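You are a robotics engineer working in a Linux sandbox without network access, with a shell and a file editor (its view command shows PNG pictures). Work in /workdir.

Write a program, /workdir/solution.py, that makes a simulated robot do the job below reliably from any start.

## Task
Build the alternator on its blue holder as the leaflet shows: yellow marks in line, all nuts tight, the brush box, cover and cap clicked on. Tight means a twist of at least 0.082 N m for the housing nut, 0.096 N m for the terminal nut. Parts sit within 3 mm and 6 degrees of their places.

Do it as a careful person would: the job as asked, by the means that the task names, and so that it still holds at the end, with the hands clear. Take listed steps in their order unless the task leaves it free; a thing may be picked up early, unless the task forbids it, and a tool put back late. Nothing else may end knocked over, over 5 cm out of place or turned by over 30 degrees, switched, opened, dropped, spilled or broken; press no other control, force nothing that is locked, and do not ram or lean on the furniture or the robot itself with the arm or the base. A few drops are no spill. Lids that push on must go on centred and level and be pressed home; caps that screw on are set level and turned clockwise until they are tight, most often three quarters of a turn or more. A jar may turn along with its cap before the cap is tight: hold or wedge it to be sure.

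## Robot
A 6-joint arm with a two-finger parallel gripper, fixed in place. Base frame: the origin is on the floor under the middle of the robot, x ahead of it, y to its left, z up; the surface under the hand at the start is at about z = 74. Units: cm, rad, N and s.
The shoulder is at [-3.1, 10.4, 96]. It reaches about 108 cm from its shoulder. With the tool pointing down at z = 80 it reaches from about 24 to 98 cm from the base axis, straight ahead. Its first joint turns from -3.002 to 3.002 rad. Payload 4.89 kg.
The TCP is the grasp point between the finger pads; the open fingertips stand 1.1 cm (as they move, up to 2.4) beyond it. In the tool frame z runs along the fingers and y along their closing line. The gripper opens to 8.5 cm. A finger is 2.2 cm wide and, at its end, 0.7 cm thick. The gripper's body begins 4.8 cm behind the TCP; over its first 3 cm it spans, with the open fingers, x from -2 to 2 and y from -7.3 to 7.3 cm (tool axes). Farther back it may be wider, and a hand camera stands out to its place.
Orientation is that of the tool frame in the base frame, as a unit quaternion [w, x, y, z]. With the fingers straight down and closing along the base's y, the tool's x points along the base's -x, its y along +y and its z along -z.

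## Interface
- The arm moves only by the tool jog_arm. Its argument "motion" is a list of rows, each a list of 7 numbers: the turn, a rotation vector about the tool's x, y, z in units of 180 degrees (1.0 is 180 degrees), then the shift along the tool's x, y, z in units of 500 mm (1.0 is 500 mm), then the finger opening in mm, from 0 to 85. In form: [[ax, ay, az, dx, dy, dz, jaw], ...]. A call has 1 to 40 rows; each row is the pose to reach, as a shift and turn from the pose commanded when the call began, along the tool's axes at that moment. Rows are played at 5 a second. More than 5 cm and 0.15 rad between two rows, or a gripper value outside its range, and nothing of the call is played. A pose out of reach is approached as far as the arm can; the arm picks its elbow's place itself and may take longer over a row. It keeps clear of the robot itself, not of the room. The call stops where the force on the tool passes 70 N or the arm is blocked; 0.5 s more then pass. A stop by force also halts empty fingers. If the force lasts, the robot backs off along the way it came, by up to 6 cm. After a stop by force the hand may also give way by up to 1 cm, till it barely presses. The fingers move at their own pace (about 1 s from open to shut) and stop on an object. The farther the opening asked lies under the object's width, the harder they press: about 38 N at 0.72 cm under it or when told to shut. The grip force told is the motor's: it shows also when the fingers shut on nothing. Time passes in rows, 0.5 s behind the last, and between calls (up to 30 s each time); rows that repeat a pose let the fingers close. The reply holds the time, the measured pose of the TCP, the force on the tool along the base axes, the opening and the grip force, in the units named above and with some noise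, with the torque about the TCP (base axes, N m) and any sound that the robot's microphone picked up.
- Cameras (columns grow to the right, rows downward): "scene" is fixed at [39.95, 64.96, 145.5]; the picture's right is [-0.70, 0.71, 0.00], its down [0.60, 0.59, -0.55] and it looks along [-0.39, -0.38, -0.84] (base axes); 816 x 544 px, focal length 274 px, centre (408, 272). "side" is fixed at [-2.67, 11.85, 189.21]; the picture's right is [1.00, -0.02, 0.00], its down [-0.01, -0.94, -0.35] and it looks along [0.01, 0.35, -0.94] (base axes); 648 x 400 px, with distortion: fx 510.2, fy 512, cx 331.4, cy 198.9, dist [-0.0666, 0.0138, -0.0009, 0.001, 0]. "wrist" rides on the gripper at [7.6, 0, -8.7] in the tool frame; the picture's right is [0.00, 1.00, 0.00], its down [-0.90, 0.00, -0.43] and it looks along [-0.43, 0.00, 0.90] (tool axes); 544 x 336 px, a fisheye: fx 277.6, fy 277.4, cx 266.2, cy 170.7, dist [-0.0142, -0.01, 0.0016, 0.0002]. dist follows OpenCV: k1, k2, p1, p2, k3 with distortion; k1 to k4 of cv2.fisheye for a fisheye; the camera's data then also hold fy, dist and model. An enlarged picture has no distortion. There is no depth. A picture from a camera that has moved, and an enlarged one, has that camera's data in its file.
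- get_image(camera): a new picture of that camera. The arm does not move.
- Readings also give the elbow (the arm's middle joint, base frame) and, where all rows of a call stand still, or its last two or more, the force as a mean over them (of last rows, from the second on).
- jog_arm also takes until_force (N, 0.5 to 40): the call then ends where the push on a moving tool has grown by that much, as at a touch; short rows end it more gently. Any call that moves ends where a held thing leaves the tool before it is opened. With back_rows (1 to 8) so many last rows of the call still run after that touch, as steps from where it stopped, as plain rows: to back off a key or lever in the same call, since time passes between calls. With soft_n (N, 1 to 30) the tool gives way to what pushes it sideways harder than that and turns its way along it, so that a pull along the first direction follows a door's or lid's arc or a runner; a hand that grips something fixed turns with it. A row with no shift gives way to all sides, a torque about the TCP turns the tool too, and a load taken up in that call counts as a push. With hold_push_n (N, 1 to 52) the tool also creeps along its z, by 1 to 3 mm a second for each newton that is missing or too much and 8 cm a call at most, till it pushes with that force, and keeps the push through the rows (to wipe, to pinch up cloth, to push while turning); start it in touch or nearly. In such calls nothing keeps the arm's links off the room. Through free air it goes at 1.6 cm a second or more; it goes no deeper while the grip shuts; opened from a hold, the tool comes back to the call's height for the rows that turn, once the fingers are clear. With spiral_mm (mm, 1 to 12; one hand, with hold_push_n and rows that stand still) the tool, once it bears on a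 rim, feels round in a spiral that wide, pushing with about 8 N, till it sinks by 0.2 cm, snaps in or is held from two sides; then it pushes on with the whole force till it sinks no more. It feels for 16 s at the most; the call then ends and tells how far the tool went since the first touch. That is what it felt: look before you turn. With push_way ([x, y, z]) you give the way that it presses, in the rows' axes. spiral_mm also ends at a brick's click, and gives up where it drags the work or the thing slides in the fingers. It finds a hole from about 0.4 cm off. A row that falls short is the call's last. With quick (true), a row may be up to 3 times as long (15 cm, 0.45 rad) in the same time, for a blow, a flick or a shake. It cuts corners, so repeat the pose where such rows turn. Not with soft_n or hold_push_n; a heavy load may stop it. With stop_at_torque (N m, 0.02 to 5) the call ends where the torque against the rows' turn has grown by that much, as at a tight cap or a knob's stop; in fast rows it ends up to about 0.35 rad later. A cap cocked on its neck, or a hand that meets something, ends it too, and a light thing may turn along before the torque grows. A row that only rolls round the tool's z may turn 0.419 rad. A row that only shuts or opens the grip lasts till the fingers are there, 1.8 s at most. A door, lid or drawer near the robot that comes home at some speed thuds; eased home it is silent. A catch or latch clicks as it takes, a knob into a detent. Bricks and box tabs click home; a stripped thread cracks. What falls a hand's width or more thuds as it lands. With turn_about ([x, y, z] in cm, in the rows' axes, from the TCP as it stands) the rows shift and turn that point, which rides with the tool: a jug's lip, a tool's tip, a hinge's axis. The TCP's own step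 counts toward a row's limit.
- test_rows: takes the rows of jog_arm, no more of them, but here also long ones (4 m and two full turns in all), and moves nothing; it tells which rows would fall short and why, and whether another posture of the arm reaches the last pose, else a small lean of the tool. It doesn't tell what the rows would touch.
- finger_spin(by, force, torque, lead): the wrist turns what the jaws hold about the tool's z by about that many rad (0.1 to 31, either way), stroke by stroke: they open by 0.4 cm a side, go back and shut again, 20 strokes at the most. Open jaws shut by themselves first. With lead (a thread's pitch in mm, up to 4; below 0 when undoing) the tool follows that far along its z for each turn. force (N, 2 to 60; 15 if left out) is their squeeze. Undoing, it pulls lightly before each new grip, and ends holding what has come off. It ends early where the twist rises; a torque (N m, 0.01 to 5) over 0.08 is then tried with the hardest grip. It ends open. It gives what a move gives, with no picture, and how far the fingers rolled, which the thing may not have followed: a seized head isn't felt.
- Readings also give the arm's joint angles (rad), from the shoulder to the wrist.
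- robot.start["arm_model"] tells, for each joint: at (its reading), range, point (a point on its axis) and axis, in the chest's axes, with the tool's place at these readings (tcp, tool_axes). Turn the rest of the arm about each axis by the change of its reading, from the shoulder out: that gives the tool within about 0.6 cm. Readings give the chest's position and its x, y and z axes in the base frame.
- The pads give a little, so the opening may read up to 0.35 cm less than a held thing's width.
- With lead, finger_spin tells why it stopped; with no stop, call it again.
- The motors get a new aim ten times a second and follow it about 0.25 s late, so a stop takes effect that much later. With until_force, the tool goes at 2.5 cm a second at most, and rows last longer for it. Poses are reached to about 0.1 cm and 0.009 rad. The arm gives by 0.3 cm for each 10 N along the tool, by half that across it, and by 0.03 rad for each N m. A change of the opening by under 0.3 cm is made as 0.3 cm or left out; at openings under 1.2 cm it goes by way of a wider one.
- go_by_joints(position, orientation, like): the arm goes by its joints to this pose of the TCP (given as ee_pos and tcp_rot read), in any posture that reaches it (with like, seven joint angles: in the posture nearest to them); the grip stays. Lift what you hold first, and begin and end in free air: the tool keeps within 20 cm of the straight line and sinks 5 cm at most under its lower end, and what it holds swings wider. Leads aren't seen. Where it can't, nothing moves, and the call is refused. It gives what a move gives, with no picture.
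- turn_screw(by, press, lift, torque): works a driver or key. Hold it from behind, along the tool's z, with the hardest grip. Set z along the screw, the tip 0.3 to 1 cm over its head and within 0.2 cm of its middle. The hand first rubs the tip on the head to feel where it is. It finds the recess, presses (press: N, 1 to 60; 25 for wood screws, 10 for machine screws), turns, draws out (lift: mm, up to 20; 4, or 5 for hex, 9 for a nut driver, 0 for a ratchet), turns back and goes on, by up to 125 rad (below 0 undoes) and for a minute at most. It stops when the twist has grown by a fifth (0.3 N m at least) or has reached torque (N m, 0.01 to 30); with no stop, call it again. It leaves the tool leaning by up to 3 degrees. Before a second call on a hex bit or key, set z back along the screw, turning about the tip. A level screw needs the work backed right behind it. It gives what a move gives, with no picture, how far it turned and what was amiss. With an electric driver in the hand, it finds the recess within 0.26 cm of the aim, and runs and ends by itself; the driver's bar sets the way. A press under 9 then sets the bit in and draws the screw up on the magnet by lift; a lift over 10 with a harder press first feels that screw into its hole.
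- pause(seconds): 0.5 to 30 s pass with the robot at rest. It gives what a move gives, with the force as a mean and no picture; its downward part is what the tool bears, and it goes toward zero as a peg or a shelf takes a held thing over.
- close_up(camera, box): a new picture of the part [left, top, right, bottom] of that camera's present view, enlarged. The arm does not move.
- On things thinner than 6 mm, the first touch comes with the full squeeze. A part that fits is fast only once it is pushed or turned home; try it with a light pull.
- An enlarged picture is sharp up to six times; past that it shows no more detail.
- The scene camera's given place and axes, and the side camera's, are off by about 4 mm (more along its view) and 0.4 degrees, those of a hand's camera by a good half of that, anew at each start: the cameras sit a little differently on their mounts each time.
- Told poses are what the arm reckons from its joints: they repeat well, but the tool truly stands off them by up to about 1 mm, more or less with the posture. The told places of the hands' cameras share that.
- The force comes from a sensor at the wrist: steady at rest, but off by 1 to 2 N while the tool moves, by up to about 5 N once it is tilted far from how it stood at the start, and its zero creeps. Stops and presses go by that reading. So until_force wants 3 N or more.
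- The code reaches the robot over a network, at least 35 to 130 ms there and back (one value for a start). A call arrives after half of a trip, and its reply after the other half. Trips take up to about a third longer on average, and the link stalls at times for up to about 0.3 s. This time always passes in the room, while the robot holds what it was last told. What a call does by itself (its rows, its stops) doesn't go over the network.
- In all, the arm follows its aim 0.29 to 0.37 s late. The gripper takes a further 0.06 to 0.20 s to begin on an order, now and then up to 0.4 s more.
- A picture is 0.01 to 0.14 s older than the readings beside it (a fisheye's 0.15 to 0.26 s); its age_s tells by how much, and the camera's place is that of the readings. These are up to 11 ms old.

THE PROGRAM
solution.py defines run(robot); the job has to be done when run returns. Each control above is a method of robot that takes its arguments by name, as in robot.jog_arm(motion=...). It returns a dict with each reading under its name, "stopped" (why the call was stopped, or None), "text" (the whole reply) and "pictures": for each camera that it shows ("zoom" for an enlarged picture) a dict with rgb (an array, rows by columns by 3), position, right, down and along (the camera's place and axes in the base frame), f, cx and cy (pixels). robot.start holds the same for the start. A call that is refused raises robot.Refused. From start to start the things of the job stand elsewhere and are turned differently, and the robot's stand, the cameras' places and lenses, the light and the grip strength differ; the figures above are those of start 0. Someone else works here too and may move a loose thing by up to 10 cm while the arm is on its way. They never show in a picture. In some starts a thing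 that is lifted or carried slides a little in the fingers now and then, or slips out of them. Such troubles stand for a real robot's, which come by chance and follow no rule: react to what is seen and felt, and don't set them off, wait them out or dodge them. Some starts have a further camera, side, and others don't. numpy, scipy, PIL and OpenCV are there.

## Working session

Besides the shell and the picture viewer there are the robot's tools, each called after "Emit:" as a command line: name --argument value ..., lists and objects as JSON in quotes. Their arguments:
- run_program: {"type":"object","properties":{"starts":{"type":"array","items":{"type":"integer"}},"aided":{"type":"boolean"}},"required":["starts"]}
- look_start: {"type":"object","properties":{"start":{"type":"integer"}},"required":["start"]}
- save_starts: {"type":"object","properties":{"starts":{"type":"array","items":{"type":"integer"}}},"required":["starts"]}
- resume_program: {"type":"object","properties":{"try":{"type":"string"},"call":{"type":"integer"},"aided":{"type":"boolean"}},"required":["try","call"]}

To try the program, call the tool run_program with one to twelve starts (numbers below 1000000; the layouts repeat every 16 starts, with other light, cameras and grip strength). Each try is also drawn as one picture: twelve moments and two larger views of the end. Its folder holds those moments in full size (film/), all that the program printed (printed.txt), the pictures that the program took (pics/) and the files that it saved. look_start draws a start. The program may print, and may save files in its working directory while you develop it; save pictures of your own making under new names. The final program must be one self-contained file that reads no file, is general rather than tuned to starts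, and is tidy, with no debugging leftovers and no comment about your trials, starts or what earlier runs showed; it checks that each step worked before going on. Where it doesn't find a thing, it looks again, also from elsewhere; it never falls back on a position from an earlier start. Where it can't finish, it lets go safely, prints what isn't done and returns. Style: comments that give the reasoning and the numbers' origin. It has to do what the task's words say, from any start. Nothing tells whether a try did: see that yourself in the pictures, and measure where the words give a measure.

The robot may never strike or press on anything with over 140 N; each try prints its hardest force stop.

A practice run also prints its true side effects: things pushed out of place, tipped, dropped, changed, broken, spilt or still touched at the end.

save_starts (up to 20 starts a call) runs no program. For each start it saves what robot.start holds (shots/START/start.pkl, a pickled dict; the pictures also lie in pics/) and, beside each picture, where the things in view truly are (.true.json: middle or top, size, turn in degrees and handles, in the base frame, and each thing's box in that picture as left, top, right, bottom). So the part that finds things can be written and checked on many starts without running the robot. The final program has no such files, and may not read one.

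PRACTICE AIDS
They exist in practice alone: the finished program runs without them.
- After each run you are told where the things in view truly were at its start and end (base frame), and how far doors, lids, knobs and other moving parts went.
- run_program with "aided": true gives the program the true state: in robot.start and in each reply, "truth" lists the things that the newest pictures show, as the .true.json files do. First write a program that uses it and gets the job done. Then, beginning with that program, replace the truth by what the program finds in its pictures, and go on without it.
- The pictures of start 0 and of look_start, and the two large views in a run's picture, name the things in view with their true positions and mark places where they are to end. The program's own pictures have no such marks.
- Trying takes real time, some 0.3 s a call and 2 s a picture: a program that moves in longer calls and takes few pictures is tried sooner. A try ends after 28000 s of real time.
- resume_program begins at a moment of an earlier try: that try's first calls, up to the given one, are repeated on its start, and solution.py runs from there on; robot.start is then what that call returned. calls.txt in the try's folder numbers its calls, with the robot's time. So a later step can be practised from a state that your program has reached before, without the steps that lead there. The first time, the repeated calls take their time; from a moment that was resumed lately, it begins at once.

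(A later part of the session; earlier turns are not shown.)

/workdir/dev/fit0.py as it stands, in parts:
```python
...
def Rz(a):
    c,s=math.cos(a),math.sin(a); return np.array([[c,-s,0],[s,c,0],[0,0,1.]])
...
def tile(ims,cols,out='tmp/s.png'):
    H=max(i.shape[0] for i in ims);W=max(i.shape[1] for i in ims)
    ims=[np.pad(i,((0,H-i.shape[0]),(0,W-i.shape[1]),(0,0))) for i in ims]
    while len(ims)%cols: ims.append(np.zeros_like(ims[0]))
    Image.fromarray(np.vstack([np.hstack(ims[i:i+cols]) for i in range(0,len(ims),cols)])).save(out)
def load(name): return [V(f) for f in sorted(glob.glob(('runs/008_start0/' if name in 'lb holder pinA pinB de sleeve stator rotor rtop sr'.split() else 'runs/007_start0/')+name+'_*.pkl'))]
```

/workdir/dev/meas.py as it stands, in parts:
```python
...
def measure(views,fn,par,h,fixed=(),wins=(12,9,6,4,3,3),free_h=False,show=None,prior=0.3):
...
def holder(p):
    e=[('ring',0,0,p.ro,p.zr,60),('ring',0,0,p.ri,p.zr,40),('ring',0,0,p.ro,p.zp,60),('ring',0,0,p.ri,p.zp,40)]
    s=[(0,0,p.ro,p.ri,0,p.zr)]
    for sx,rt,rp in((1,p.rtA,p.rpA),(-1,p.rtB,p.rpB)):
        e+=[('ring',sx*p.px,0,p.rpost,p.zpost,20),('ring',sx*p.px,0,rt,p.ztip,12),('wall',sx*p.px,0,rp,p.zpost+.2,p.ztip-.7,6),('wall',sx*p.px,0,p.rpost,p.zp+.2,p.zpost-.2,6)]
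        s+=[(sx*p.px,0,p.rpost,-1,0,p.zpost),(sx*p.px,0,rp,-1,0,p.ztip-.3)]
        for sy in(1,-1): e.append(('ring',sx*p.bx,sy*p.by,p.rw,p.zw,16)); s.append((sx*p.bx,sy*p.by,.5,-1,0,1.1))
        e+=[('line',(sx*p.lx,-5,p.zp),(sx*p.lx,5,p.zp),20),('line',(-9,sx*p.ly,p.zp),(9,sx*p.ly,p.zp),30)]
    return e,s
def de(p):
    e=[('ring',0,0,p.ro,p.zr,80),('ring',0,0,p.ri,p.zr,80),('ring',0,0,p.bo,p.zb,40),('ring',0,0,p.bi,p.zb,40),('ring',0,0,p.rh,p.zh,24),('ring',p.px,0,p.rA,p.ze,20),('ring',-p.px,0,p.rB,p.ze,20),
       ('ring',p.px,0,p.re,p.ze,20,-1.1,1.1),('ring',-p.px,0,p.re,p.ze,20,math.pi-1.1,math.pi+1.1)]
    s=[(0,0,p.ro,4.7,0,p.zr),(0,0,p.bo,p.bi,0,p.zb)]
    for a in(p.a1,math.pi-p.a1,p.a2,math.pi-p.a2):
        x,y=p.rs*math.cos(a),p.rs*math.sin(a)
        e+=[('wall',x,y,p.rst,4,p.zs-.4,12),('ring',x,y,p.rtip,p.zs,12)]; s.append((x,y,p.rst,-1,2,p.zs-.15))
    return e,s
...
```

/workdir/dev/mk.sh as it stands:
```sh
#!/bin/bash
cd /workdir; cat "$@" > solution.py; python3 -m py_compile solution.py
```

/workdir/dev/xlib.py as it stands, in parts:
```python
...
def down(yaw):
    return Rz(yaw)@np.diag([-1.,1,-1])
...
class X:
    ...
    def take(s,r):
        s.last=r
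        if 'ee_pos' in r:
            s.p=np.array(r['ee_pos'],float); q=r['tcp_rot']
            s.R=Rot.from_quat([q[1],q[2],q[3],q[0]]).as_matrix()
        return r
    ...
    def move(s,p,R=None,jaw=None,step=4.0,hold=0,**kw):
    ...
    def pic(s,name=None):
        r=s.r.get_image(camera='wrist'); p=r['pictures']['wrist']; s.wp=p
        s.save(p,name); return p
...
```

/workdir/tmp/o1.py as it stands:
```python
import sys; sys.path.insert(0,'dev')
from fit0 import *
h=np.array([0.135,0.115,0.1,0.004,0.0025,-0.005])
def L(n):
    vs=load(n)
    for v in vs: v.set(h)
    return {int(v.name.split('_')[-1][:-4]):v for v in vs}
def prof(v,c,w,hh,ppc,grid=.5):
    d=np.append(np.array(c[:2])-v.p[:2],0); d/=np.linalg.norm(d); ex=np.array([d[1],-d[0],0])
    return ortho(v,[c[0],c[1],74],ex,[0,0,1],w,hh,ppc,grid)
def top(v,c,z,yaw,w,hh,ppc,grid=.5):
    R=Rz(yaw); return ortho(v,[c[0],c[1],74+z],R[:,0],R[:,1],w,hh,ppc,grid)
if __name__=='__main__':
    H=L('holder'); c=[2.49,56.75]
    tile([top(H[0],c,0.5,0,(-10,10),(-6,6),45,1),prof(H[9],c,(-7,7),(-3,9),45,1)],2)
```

View /workdir/tmp/s.png

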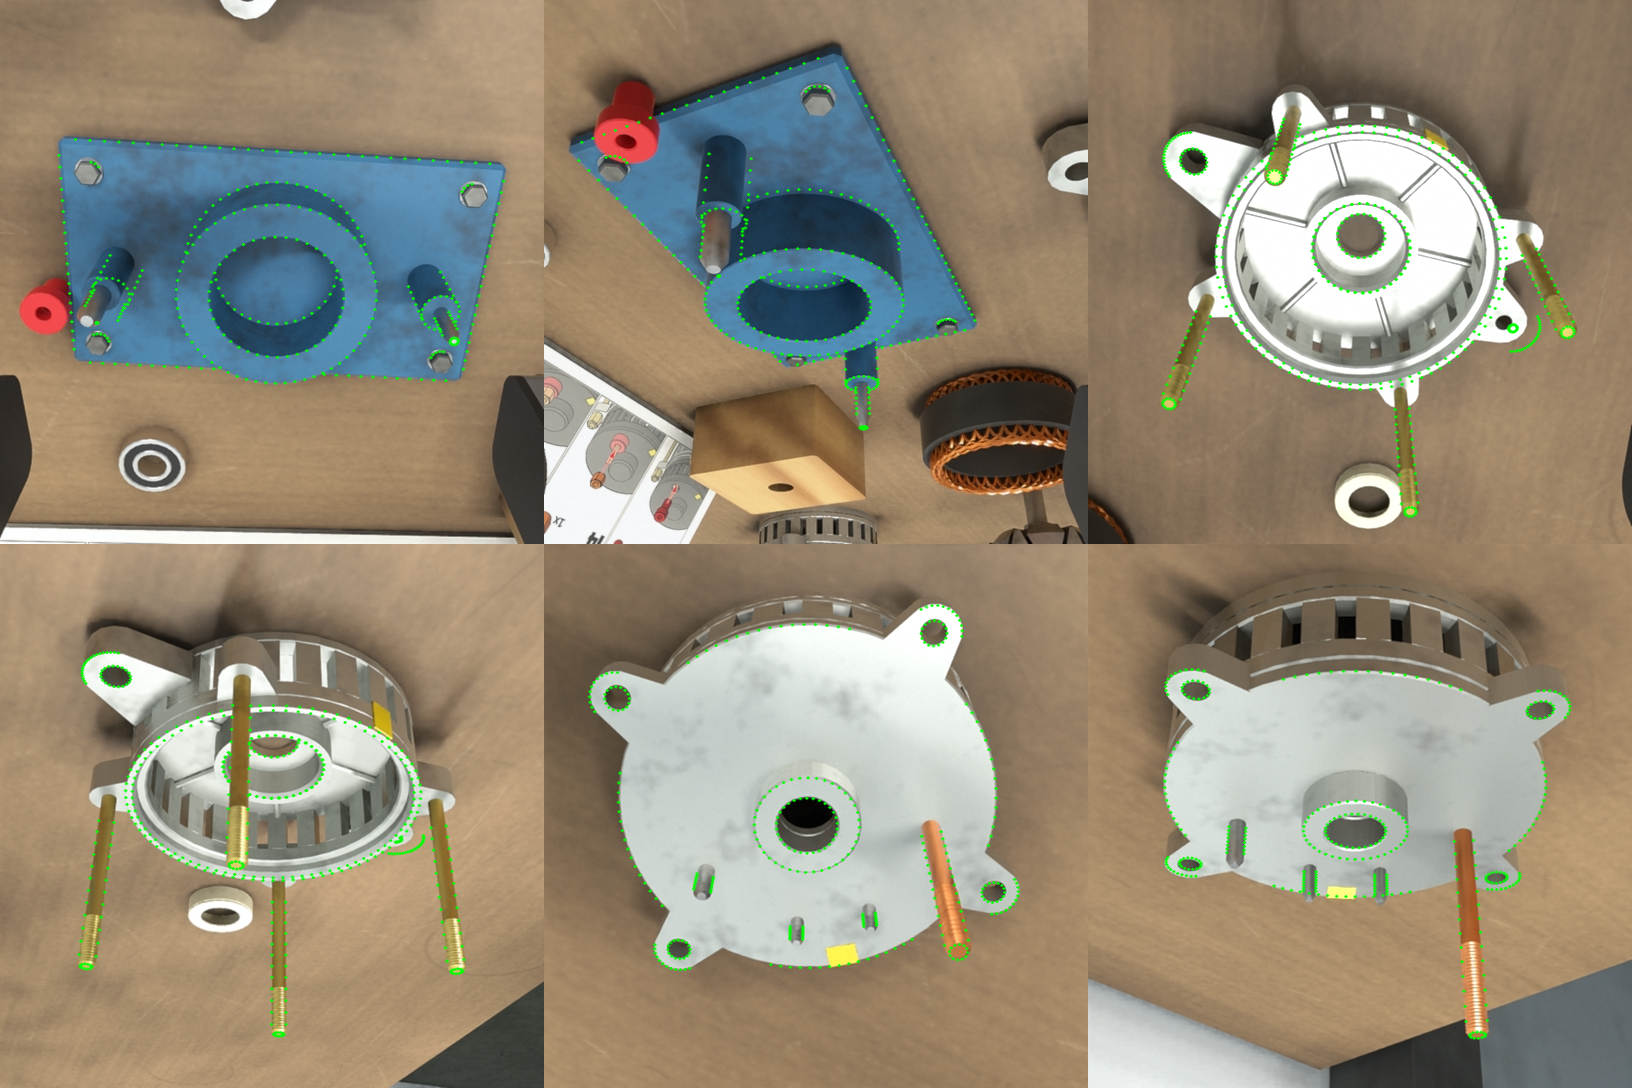

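```bash
cd /workdir; python3 - <<'EOF'
s=open('dev/meas.py').read()
s=s.replace("""    for sx,rt,rp in((1,p.rtA,p.rpA),(-1,p.rtB,p.rpB)):
""","""    for sx,rt,rp in((1,p.rtA,p.rpA),(-1,p.rtB,p.rpB)):
        p.px=p.pA if sx>0 else p.pB
""").replace("('ring',p.px,0,p.rA,p.ze,20),('ring',-p.px,0,p.rB,p.ze,20)","('ring',p.pA,0,p.rA,p.ze,20),('ring',-p.pB,0,p.rB,p.ze,20)").replace("('ring',p.px,0,p.re,p.ze,20,-1.1,1.1),('ring',-p.px,0,p.re,p.ze","('ring',p.pA,0,p.re,p.ze,20,-1.1,1.1),('ring',-p.pB,0,p.reB,p.ze")
s=s.replace("s.append((sx*p.bx,sy*p.by,.5,-1,0,1.1))","s.append((sx*p.bx,sy*p.by,.45,-1,0,1.1))")
open('dev/meas.py','w').write(s)
EOF
cat > tmp/m1.py <<'EOF'
import sys; sys.path.insert(0,'dev');sys.path.insert(0,'tmp')
from meas import *
h=[0.135,0.115,0.1,0.004,0.0025,-0.005]
ims,_=measure(load('holder')+load('pinA')+load('pinB'),holder,dict(x=2.5,y=56.757,yaw=0.002,ro=4.14,ri=2.79,zr=3.5,zp=.6,pA=7.25,pB=6.75,rpost=.78,zpost=3.9,rtA=.24,rtB=.15,rpA=.46,rpB=.305,ztip=6.2,bx=8.3,by=4.3,rw=.62,zw=.65,lx=9.44,ly=5.47),h,free_h=True,wins=(9,6,4,3,3))
ims2,_=measure(load('de'),de,dict(x=1.5,y=38.33,yaw=math.radians(67),ro=5.4,ri=5.17,zr=3.39,bo=2.2,bi=1.85,zb=1.9,rh=.97,zh=.31,pA=7.25,pB=6.75,rA=.5,rB=.36,ze=1.63,re=1.1,reB=.95,a1=math.radians(45),a2=math.radians(-38),rs=6.15,rst=.3,zs=9.85,rtip=.19),h,wins=(7,6,4,3,3))
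from o1 import L,top,prof
Re=L('rect');B=L('brush');G=L('reg')
I=[top(Re[0],[28.1,54.9],.9,math.radians(-149),(-5,5),(-4,4),50),top(B[0],[37.9,61.5],1.9,math.radians(-144),(-2.5,2.5),(-2.5,2.5),80),top(G[0],[15.6,44.1],1.0,math.radians(48),(-2.5,2.5),(-2.5,2.5),80),
 prof(L('nut')[7],[25.9,47.2],(-1.5,1.5),(-1,2.2),125),prof(L('tnut')[7],[19.7,53.9],(-1.5,1.5),(-1,2.2),125),prof(L('cap')[7],[27.9,40.5],(-1.5,1.5),(-1,2.2),125),prof(L('bush')[7],[12.72,58.73],(-1.5,1.5),(-.2,3),125),
 top(L('nut')[0],[25.9,47.2],1.1,0,(-1.5,1.5),(-1.5,1.5),125),top(L('tnut')[0],[19.7,53.9],.9,0,(-1.5,1.5),(-1.5,1.5),125),top(L('cap')[0],[27.9,40.5],1.3,0,(-1.5,1.5),(-1.5,1.5),125)]
tile(I,4)
EOF
python3 tmp/m1.py
```

```text
{'x': 2.494, 'y': 56.751, 'yaw': 0.001, 'ro': 4.151, 'ri': 2.794, 'zr': 3.526, 'zp': 0.584, 'pA': 7.164, 'pB': 6.767, 'rpost': 0.787, 'zpost': 3.933, 'rtA': 0.235, 'rtB': 0.152, 'rpA': 0.467, 'rpB': 0.306, 'ztip': 6.186, 'bx': 8.17, 'by': 4.194, 'rw': 0.497, 'zw': 0.906, 'lx': 9.466, 'ly': 5.486}
  weak {'lx': 0.021}
[0.1715, 0.192, 0.2106, 0.0054, 0.0021, -0.0042] [0.0114, 0.0089, 0.0649, 0.0003, 0.0004, 0.0005]
{'x': 1.497, 'y': 38.328, 'yaw': 1.17, 'ro': 5.414, 'ri': 5.178, 'zr': 3.385, 'bo': 2.258, 'bi': 1.918, 'zb': 1.669, 'rh': 0.973, 'zh': 0.313, 'pA': 7.22, 'pB': 6.807, 'rA': 0.496, 'rB': 0.329, 'ze': 1.57, 're': 1.12, 'reB': 0.958, 'a1': 0.785, 'a2': -0.665, 'rs': 6.153, 'rst': 0.279, 'zs': 9.828, 'rtip': 0.192}
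```

View /workdir/tmp/s.png

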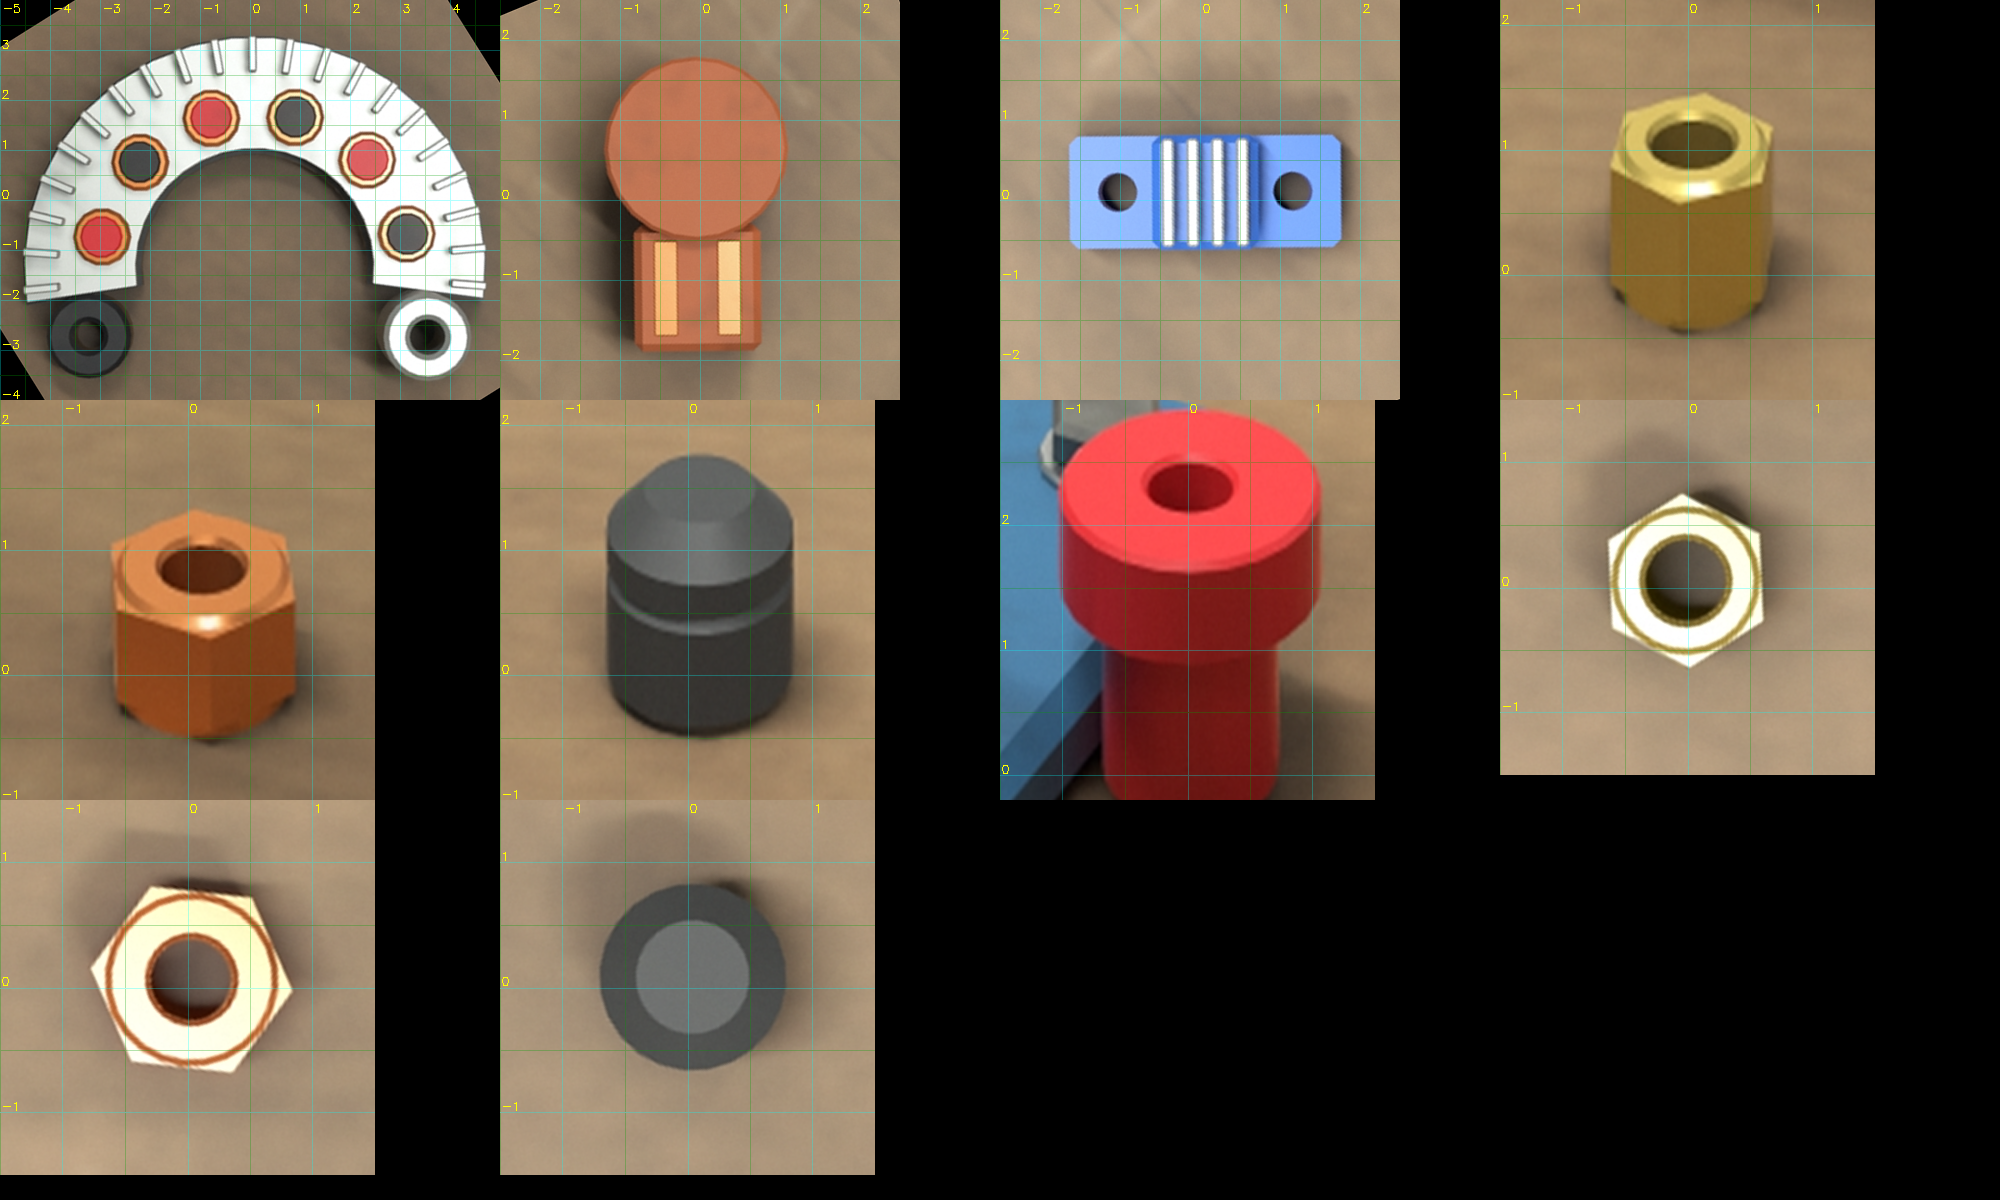

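```bash
cd /workdir; cat > tmp/m2.py <<'EOF'
import sys; sys.path.insert(0,'dev');sys.path.insert(0,'tmp')
from meas import *
h=[0.15,0.15,0.12,0.0045,0.0023,-0.0045]
pi=math.pi
def poly(pts,z,n): return [('line',(*pts[i],z),(*pts[(i+1)%len(pts)],z),n) for i in range(len(pts))]
def rect(p):
    e=[('ring',0,0,p.ri,p.zt,40,-.1,pi+.1),('ring',0,0,p.ro,p.zt,50,-.1,pi+.1),('ring',p.bx,p.by,p.sro,p.sz,24),('ring',p.bx,p.by,p.sri,p.sz,16),('ring',-p.bx,p.by,p.kro,p.kz,24),('ring',-p.bx,p.by,p.kri,p.kz,16)]
    for k in range(6):
        a=pi/2+(k-2.5)*p.da; e+=[('ring',p.dr*math.cos(a),p.dr*math.sin(a),p.d1,p.dz1,16),('ring',p.dr*math.cos(a),p.dr*math.sin(a),p.d2,p.dz2,16)]
    return e,[(p.bx,p.by,p.sro,-1,0,p.sz)]
def brush(p):
    e=[('ring',0,0,p.r,p.zt,48),('ring',0,0,p.r,0.0,48),('wall',0,0,p.r,.2,1.6,8)]
    for s in(1,-1): e+=poly([(s*p.s0,p.t0),(s*p.s1,p.t0),(s*p.s1,p.t1),(s*p.s0,p.t1)],p.zs,6)
    e+=[('line',(p.w,-1.2,p.zb),(p.w,p.l,p.zb),10),('line',(-p.w,-1.2,p.zb),(-p.w,p.l,p.zb),10),('line',(-p.w,p.l,p.zb),(p.w,p.l,p.zb),10)]
    return e,[(0,0,p.r,-1,0,p.zt),(0,-1.8,.8,-1,0,1.6)]
def reg(p):
    e=poly([(p.l,p.w),(-p.l,p.w),(-p.l,-p.w),(p.l,-p.w)],p.zt,12)+[('ring',s*p.hx,0,p.hr,p.zt,16) for s in(1,-1)]
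    for k in range(4):
        for s in(-1,1): e.append(('line',((k-1.5)*p.fp+s*p.fw,-.55,p.zf),((k-1.5)*p.fp+s*p.fw,.55,p.zf),6))
    return e,[(0,0,.75,-1,0,1.6)]
def nut(p):
    R=p.af/2/math.cos(pi/6); pts=[(R*math.cos(pi/6+k*pi/3),R*math.sin(pi/6+k*pi/3)) for k in range(6)]
    return poly(pts,p.zs,8)+[('ring',0,0,p.ri,p.zt,24),('ring',0,0,p.af/2,p.z0,24)],[(0,0,p.af/2,p.ri,0,p.zs)]
def cap(p): return [('ring',0,0,p.rt,p.zt,24),('ring',0,0,p.r,p.zs,32),('ring',0,0,p.r,p.z0,32),('wall',0,0,p.r,.1,1.1,8)],[(0,0,p.r,-1,0,p.zs),(0,0,.55,-1,0,p.zt-.1)]
def bush(p): return [('ring',0,0,p.r,p.zt,40),('ring',0,0,p.ri,p.zt,20),('ring',0,0,p.r,p.z1,40),('wall',0,0,p.r2,.1,1.4,8),('ring',0,0,p.r2,0.05,24)],[(0,0,p.r,p.ri,p.z1,p.zt),(0,0,p.r2,-1,0,p.z1)]
def brg(p): return [('ring',0,0,p.r,p.zo,48),('ring',0,0,p.r1,p.zt,40),('ring',0,0,p.r2,p.zt,32),('ring',0,0,p.ri,p.zo,32),('ring',0,0,p.r,0.02,48)],[(0,0,p.r,p.ri,0,p.zo)]
def slv(p): return [('ring',0,0,p.r,p.zt,48),('ring',0,0,p.ri,p.zt,32),('ring',0,0,p.r,0.02,48)],[(0,0,p.r,p.ri,0,p.zt)]
def stator(p): return [('ring',0,0,p.ro,p.z1,80),('ring',0,0,p.ro,p.z0,80),('ring',0,0,p.ri,p.z1,80),('ring',0,0,p.ri,p.z0,80),('wall',0,0,p.ro,1.1,3.4,8),('ring',0,0,p.wo,p.zw,80),('ring',0,0,p.wi,p.zw,80)],[(0,0,p.ro,p.ri,p.z0,p.z1),(0,0,p.wo,p.wi,0,p.zw)]
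def rotor(p): return [('ring',0,0,p.rt,p.zt,16),('wall',0,0,p.rs,9.7,13.3,20),('ring',0,0,p.rc,p.zc,32),('ring',0,0,p.rc,p.zb,32),('wall',0,0,p.R,4.8,7.2,8),('wall',0,0,p.rl,.3,2,8)],[(0,0,p.rs,-1,0,13.5),(0,0,p.rc,-1,0,p.zc),(0,0,3.6,-1,4.4,7.7)]
def cover(p):
    e=[('ring',0,0,p.r,p.zt,80),('ring',0,0,p.r,0,80),('ring',p.hx,p.hy,p.hr,p.zt,24),('ring',0,0,p.br,p.zt,32),('ring',0,0,p.bt,p.zb,32),('ring',0,0,p.br,p.zb2,32)]+poly([(p.w,p.y0),(-p.w,p.y0),(-p.w,p.y1),(p.w,p.y1)],p.zt,6)
    return e,[(0,0,p.r,-1,0,p.zt),(0,0,p.br,-1,0,p.zb2)]
I=[]
def go(n,fn,par,fixed=(),k=(1,-1),views=None,**kw):
    print(n); ims,r=measure(views or load(n),fn,par,h,fixed=fixed,**kw); I.extend(cv2.resize(ims[i],(330,330),interpolation=cv2.INTER_AREA) for i in k)
a=math.radians(-149); c=np.array([28.1,54.9,0])+Rz(a)@[0.1,-1.33,0]
go('rect',rect,dict(x=c[0],y=c[1],yaw=a,ri=2.38,ro=4.58,zt=.9,bx=3.35,by=-1.37,sro=.8,sri=.36,sz=2.0,kro=.8,kri=.35,kz=.9,da=.53,dr=3.1,d1=.55,dz1=1.0,d2=.38,dz2=1.15))
a=math.radians(-144); c=np.array([37.9,61.5,0])+Rz(a)@[-.04,.65,0]
go('brush',brush,dict(x=c[0],y=c[1],yaw=a,r=1.14,zt=1.92,s0=.27,s1=.53,t0=-1.17,t1=-2.35,zs=1.75,w=.8,l=-2.55,zb=1.6))
a=math.radians(48); c=np.array([15.6,44.1,0])+Rz(a)@[.06,.11,0]
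go('reg',reg,dict(x=c[0],y=c[1],yaw=a,l=1.68,w=.7,zt=1.0,hx=1.1,hr=.24,fp=.3,fw=.06,zf=1.95))
go('nut',nut,dict(x=25.89,y=47.26,yaw=math.radians(2),af=1.2,zs=1.0,zt=1.1,ri=.35,z0=0.02))
go('tnut',nut,dict(x=19.72,y=53.97,yaw=math.radians(24),af=1.4,zs=.8,zt=.9,ri=.35,z0=0.02))
go('cap',cap,dict(x=27.94,y=40.59,yaw=0,rt=.45,zt=1.5,r=.75,zs=1.15,z0=.05),fixed=['yaw'])
go('bush',bush,dict(x=12.72,y=58.73,yaw=0,r=1.05,zt=2.33,ri=.35,z1=1.55,r2=.71),fixed=['yaw'],k=(1,))
go('lb',brg,dict(x=8.28,y=68.22,yaw=0,r=1.75,zo=1.07,r1=1.5,r2=1.01,zt=1.05,ri=.77),fixed=['yaw'],k=(1,),wins=(6,4,3,3))
go('sb',brg,dict(x=33.76,y=35.95,yaw=0,r=1.4,zo=.77,r1=1.2,r2=.83,zt=.75,ri=.62),fixed=['yaw'],k=(1,),wins=(6,4,3,3))
go('sleeve',slv,dict(x=-11.94,y=36.33,yaw=0,r=1.65,zt=.87,ri=1.0),fixed=['yaw'],k=(1,))
go('stator',stator,dict(x=-17.65,y=52.4,yaw=0,ro=5.0,z1=3.5,z0=1.0,ri=3.9,wo=4.6,wi=4.05,zw=4.4),fixed=['yaw'],wins=(8,6,4,3,3))
go('rotor',rotor,dict(x=-31,y=52.9,yaw=0,rt=.3,zt=13.8,rs=.59,rc=.88,zc=9.5,zb=8.7,R=3.75,rl=.75),fixed=['yaw'],views=load('rotor')+load('rtop'),k=(1,6))
go('cover',cover,dict(x=32.4,y=83.1,yaw=math.radians(171),r=5.2,zt=3.6,hx=3.35,hy=-1.36,hr=.75,br=1.7,bt=1.5,zb=4.7,zb2=4.5,w=.45,y0=-4.0,y1=-5.1),k=(1,3),views=load('cover')[:4])
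tile(I,6)
EOF
python3 tmp/m2.py
```

```text
rect
{'x': 27.408, 'y': 56.007, 'yaw': -2.591, 'ri': 2.379, 'ro': 4.585, 'zt': 0.867, 'bx': 3.332, 'by': -1.343, 'sro': 0.84, 'sri': 0.341, 'sz': 1.873, 'kro': 0.844, 'kri': 0.296, 'kz': 0.761, 'da': 0.544, 'dr': 3.095, 'd1': 0.583, 'dz1': 0.998, 'd2': 0.42, 'dz2': 1.182}
brush
{'x': 38.351, 'y': 60.997, 'yaw': -2.505, 'r': 1.139, 'zt': 1.902, 's0': 0.265, 's1': 0.531, 't0': -1.172, 't1': -2.351, 'zs': 1.764, 'w': 0.8, 'l': -2.557, 'zb': 1.628}
reg
{'x': 15.589, 'y': 44.215, 'yaw': 0.845, 'l': 1.703, 'w': 0.695, 'zt': 0.894, 'hx': 1.1, 'hr': 0.238, 'fp': 0.298, 'fw': 0.05, 'zf': 1.938}
nut
{'x': 25.9, 'y': 47.251, 'yaw': 0.04, 'af': 1.189, 'zs': 1.011, 'zt': 1.111, 'ri': 0.369, 'z0': -0.016}
tnut
{'x': 19.751, 'y': 53.942, 'yaw': 0.41, 'af': 1.408, 'zs': 0.825, 'zt': 0.9, 'ri': 0.368, 'z0': -0.011}
cap
{'x': 27.968, 'y': 40.59, 'rt': 0.447, 'zt': 1.524, 'r': 0.745, 'zs': 1.218, 'z0': 0.062}
bush
{'x': 12.715, 'y': 58.735, 'r': 1.042, 'zt': 2.325, 'ri': 0.338, 'z1': 1.612, 'r2': 0.674}
lb
{'x': 8.274, 'y': 68.221, 'r': 1.724, 'zo': 1.056, 'r1': 1.479, 'r2': 1.001, 'zt': 1.058, 'ri': 0.754}
sb
{'x': 33.754, 'y': 35.954, 'r': 1.376, 'zo': 0.759, 'r1': 1.19, 'r2': 0.821, 'zt': 0.765, 'ri': 0.633}
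sleeve
{'x': -11.935, 'y': 36.337, 'r': 1.642, 'zt': 0.847, 'ri': 0.979}
stator
{'x': -17.726, 'y': 52.478, 'ro': 4.992, 'z1': 3.406, 'z0': 0.995, 'ri': 3.836, 'wo': 4.564, 'wi': 3.983, 'zw': 4.338}
rotor
{'x': -31.005, 'y': 52.921, 'rt': 0.36, 'zt': 13.788, 'rs': 0.591, 'rc': 0.881, 'zc': 9.511, 'zb': 8.697, 'R': 3.74, 'rl': 0.75}
  weak {'rl': 0.3}
cover
{'x': 32.415, 'y': 83.128, 'yaw': 2.982, 'r': 5.196, 'zt': 3.419, 'hx': 3.341, 'hy': -1.36, 'hr': 0.759, 'br': 1.683, 'bt': 1.498, 'zb': 4.629, 'zb2': 4.401, 'w': 0.461, 'y0': -3.895, 'y1': -5.118}
```

View /workdir/tmp/s.png

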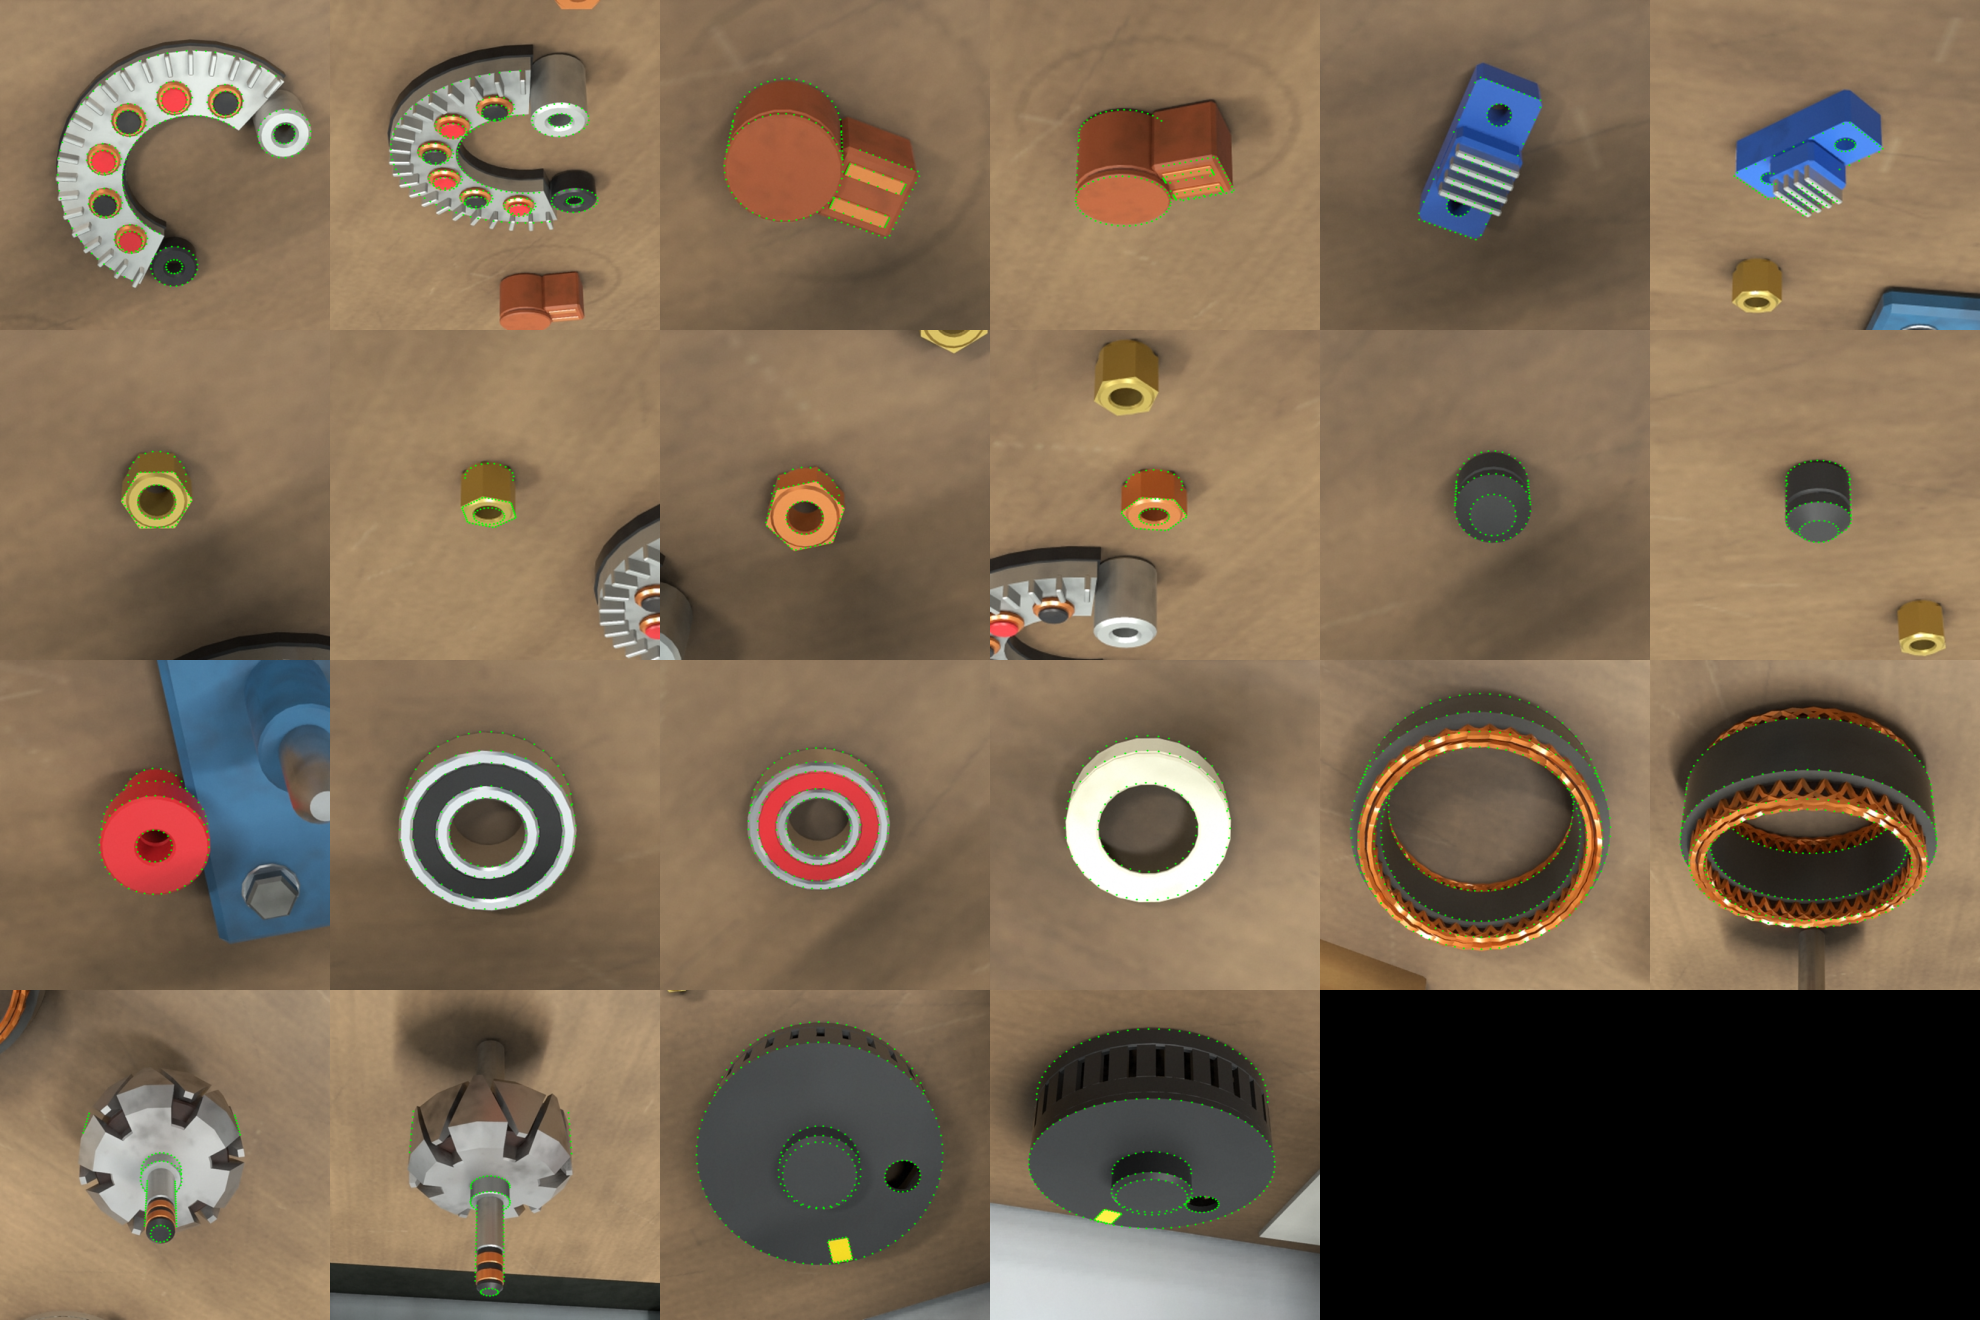

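```bash
cd /workdir
cat > dev/e1.py <<'EOF'
def run(robot):
    x=X(robot)
    x.move([-20,42,95],down(2.0),hold=3)
    x.move([-25,40,82],down(2.0))
    print('settle',x.p,x.last['time'])
    for i in range(4):
        r=x.take(robot.pause(seconds=0.5)); w=x.pic(); print(x.p,r['tcp_rot'],w['position'],w['along'],w['right'],r['ft_force'])
    print(r['text'])
    for jaw in (85,55,35,22,12,0):
        x.move([-25,40,78],down(2.0),jaw=jaw,hold=6)
        w=x.last['grip_width']
        r=x.move([-25,40,74],step=0.2,until_force=4)
        print('jaw',jaw,w,'z',x.p,r['ft_force'],r['stopped'])
        r=x.take(robot.pause(seconds=0.5)); print('   ',x.p,r['ft_force'])
        if jaw==55: print(r['text'])
    x.move([-25,40,80],down(2.0),jaw=30,hold=6)
    robot.close_up(camera='side',box=[170,220,280,290]);x.pic()
    for az in (2.2,1.6,1.0,0.5,0,-0.5,-1.0):
      for z in (77,88,100):
        out=[]
        for dpsi in (0,1.57,2.6,-1.57,-2.6):
            e=np.array([math.cos(az),math.sin(az),0]); o=np.array([6,0,z])
            if dpsi==0: 
                x.move([x.p[0],x.p[1],104]); x.move(np.array([6,0,104])+e*50,down(az-.27))
            rows=[]
            for rr in [50]+list(range(44,19,-1)):
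                j1=az-math.asin(13.33/rr)
                R=down(j1+dpsi); d=x.R.T@(o+e*rr-x.p); w=Rot.from_matrix(x.R.T@R).as_rotvec()
                rows.append([float(a) for a in (*(w/math.pi),*(d/50),30)])
            t=robot.test_rows(motion=rows)['text']
            if az==2.2 and z==77 and dpsi==0: print(t)
            import re
            m=re.search(r'row (\d+)',t); out.append(46-int(m.group(1)) if m else 0)
        print(az,z,out)
EOF
dev/mk.sh dev/xlib.py dev/e1.py
```

```text
(no output)
```

Emit:
run_program --starts '[0]' --aided true

```text
start 0: the program ran to its end; ended at 105 s after 178 calls; force stops 0; side effects: none; picture: runs/009_start0/film.png
truly, at the start (base frame, cm): drive end housing middle [1.6, 38.5, 78.9], turned 67.0 degrees; large bearing middle [8.3, 68.2, 74.5], turned 77.0 degrees; wound stator middle [-17.7, 52.4, 76.2], turned 0.0 degrees; small rotor middle [-31.0, 52.9, 80.9], turned -44.0 degrees; small bearing middle [33.8, 35.9, 74.4], turned 52.0 degrees; bearing sleeve middle [-11.9, 36.3, 74.5], turned 49.0 degrees; slip ring housing middle [-37.2, 73.3, 79.0], turned -137.0 degrees; small rectifier middle [28.1, 54.9, 75.0], turned -149.0 degrees; blue regulator middle [15.6, 44.1, 75.0], turned 48.0 degrees; terminal bush middle [12.7, 58.7, 75.2], turned -32.0 degrees; housing nut middle [17.0, 33.1, 74.5], turned 56.0 degrees; housing nut middle [15.8, 50.9, 74.5], turned 43.0 degrees; housing nut middle [35.4, 74.1, 74.5], turned -45.0 degrees; housing nut middle [25.9, 47.2, 74.5], turned -178.0 degrees; brush box middle [37.9, 61.5, 75.0], turned -144.0 degrees; end cover middle [32.4, 83.1, 76.3], turned 171.0 degrees
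truly, at the end (base frame, cm): drive end housing middle [1.6, 38.5, 78.9], turned 67.0 degrees; large bearing middle [8.3, 68.2, 74.5], turned 77.0 degrees; wound stator middle [-17.7, 52.4, 76.2], turned 0.0 degrees; small rotor middle [-31.0, 52.9, 80.9], turned -44.0 degrees; small bearing middle [33.8, 35.9, 74.4], turned 52.0 degrees; bearing sleeve middle [-11.9, 36.3, 74.5], turned 49.0 degrees; slip ring housing middle [-37.2, 73.3, 79.0], turned -137.0 degrees; small rectifier middle [28.1, 54.9, 75.0], turned -149.0 degrees; blue regulator middle [15.6, 44.1, 75.0], turned 48.0 degrees; terminal bush middle [12.7, 58.7, 75.2], turned -32.0 degrees; housing nut middle [17.0, 33.1, 74.5], turned 56.0 degrees; housing nut middle [15.8, 50.9, 74.5], turned 43.0 degrees; housing nut middle [35.4, 74.1, 74.5], turned -45.0 degrees; housing nut middle [25.9, 47.2, 74.5], turned -178.0 degrees; brush box middle [37.9, 61.5, 75.0], turned -144.0 degrees; end cover middle [32.4, 83.1, 76.3], turned 171.0 degrees
est axes: [[1.0, 0.0, 0.0], [0.0, 1.0, 0.0], [0.0, 0.0, 1.0]]
STOP stopped in row 11: the force on the tool changed by as much as was asked; the commanded pose now lies on the row's line, as far along as the tool got
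jaw 35 3.51 z [-24.99  40.03  76.32] [-0.1, 0.1, 0.2] stopped in row 11: the force on the tool changed by as much as was asked; the commanded pose now lies on the row's line, as far along as the tool got
    [-25.    40.03  76.32] [-0.1, 0.1, 0.4]
STOP stopped in row 10: the force on the tool changed by as much as was asked; the commanded pose now lies on the row's line, as far along as the tool got
jaw 22 2.23 z [-25.01  39.96  76.41] [-0.3, -0.5, 0.9] stopped in row 10: the force on the tool changed by as much as was asked; the commanded pose now lies on the row's line, as far along as the tool got
    [-25.01  39.97  76.41] [-0.2, -0.3, -0.1]
STOP stopped in row 11: the force on the tool changed by as much as was asked; the commanded pose now lies on the row's line, as far along as the tool got
jaw 12 1.25 z [-24.99  39.98  76.45] [0.4, -0.1, -0.1] stopped in row 11: the force on the tool changed by as much as was asked; the commanded pose now lies on the row's line, as far along as the tool got
    [-24.99  39.99  76.45] [0.1, -0.2, -0.5]
STOP stopped in row 10: the force on the tool changed by as much as was asked; the commanded pose now lies on the row's line, as far along as the tool got
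jaw 0 0.0 z [-24.96  40.01  76.42] [0.4, -0.4, 1.1] stopped in row 10: the force on the tool changed by as much as was asked; the commanded pose now lies on the row's line, as far along as the tool got
    [-24.96  40.01  76.42] [0.1, -0.2, -0.2]
would fall short: row 19, 20, 21, 22, 23, 24, 25, 26 (row 19: the arm would meet the robot's body; short by 0.4 cm and 0.0 rad; no clear posture reaches the last pose from here; it does with the tool turned by [-0.052, -0.524, 0.0] rad about the base axes)
2.2 77 [27, 27, 27, 27, 27]
2.2 88 [38, 38, 38, 38, 38]
2.2 100 [44, 44, 44, 44, 44]
1.6 77 [27, 27, 27, 27, 27]
1.6 88 [31, 31, 31, 31, 31]
1.6 100 [37, 37, 37, 37, 37]
1.0 77 [26, 26, 26, 26, 26]
1.0 88 [22, 20, 0, 20, 0]
1.0 100 [33, 33, 33, 33, 33]
0.5 77 [27, 27, 27, 27, 27]
0.5 88 [22, 20, 0, 20, 0]
0.5 100 [0, 0, 0, 0, 0]
0 77 [27, 27, 27, 27, 27]
0 88 [22, 20, 0, 20, 0]
0 100 [0, 0, 0, 0, 0]
-0.5 77 [27, 27, 27, 27, 27]
-0.5 88 [22, 20, 0, 20, 0]
-0.5 100 [0, 0, 0, 0, 0]
-1.0 77 [27, 27, 27, 27, 27]
-1.0 88 [22, 20, 0, 20, 0]
-1.0 100 [0, 0, 0, 0, 0]
```

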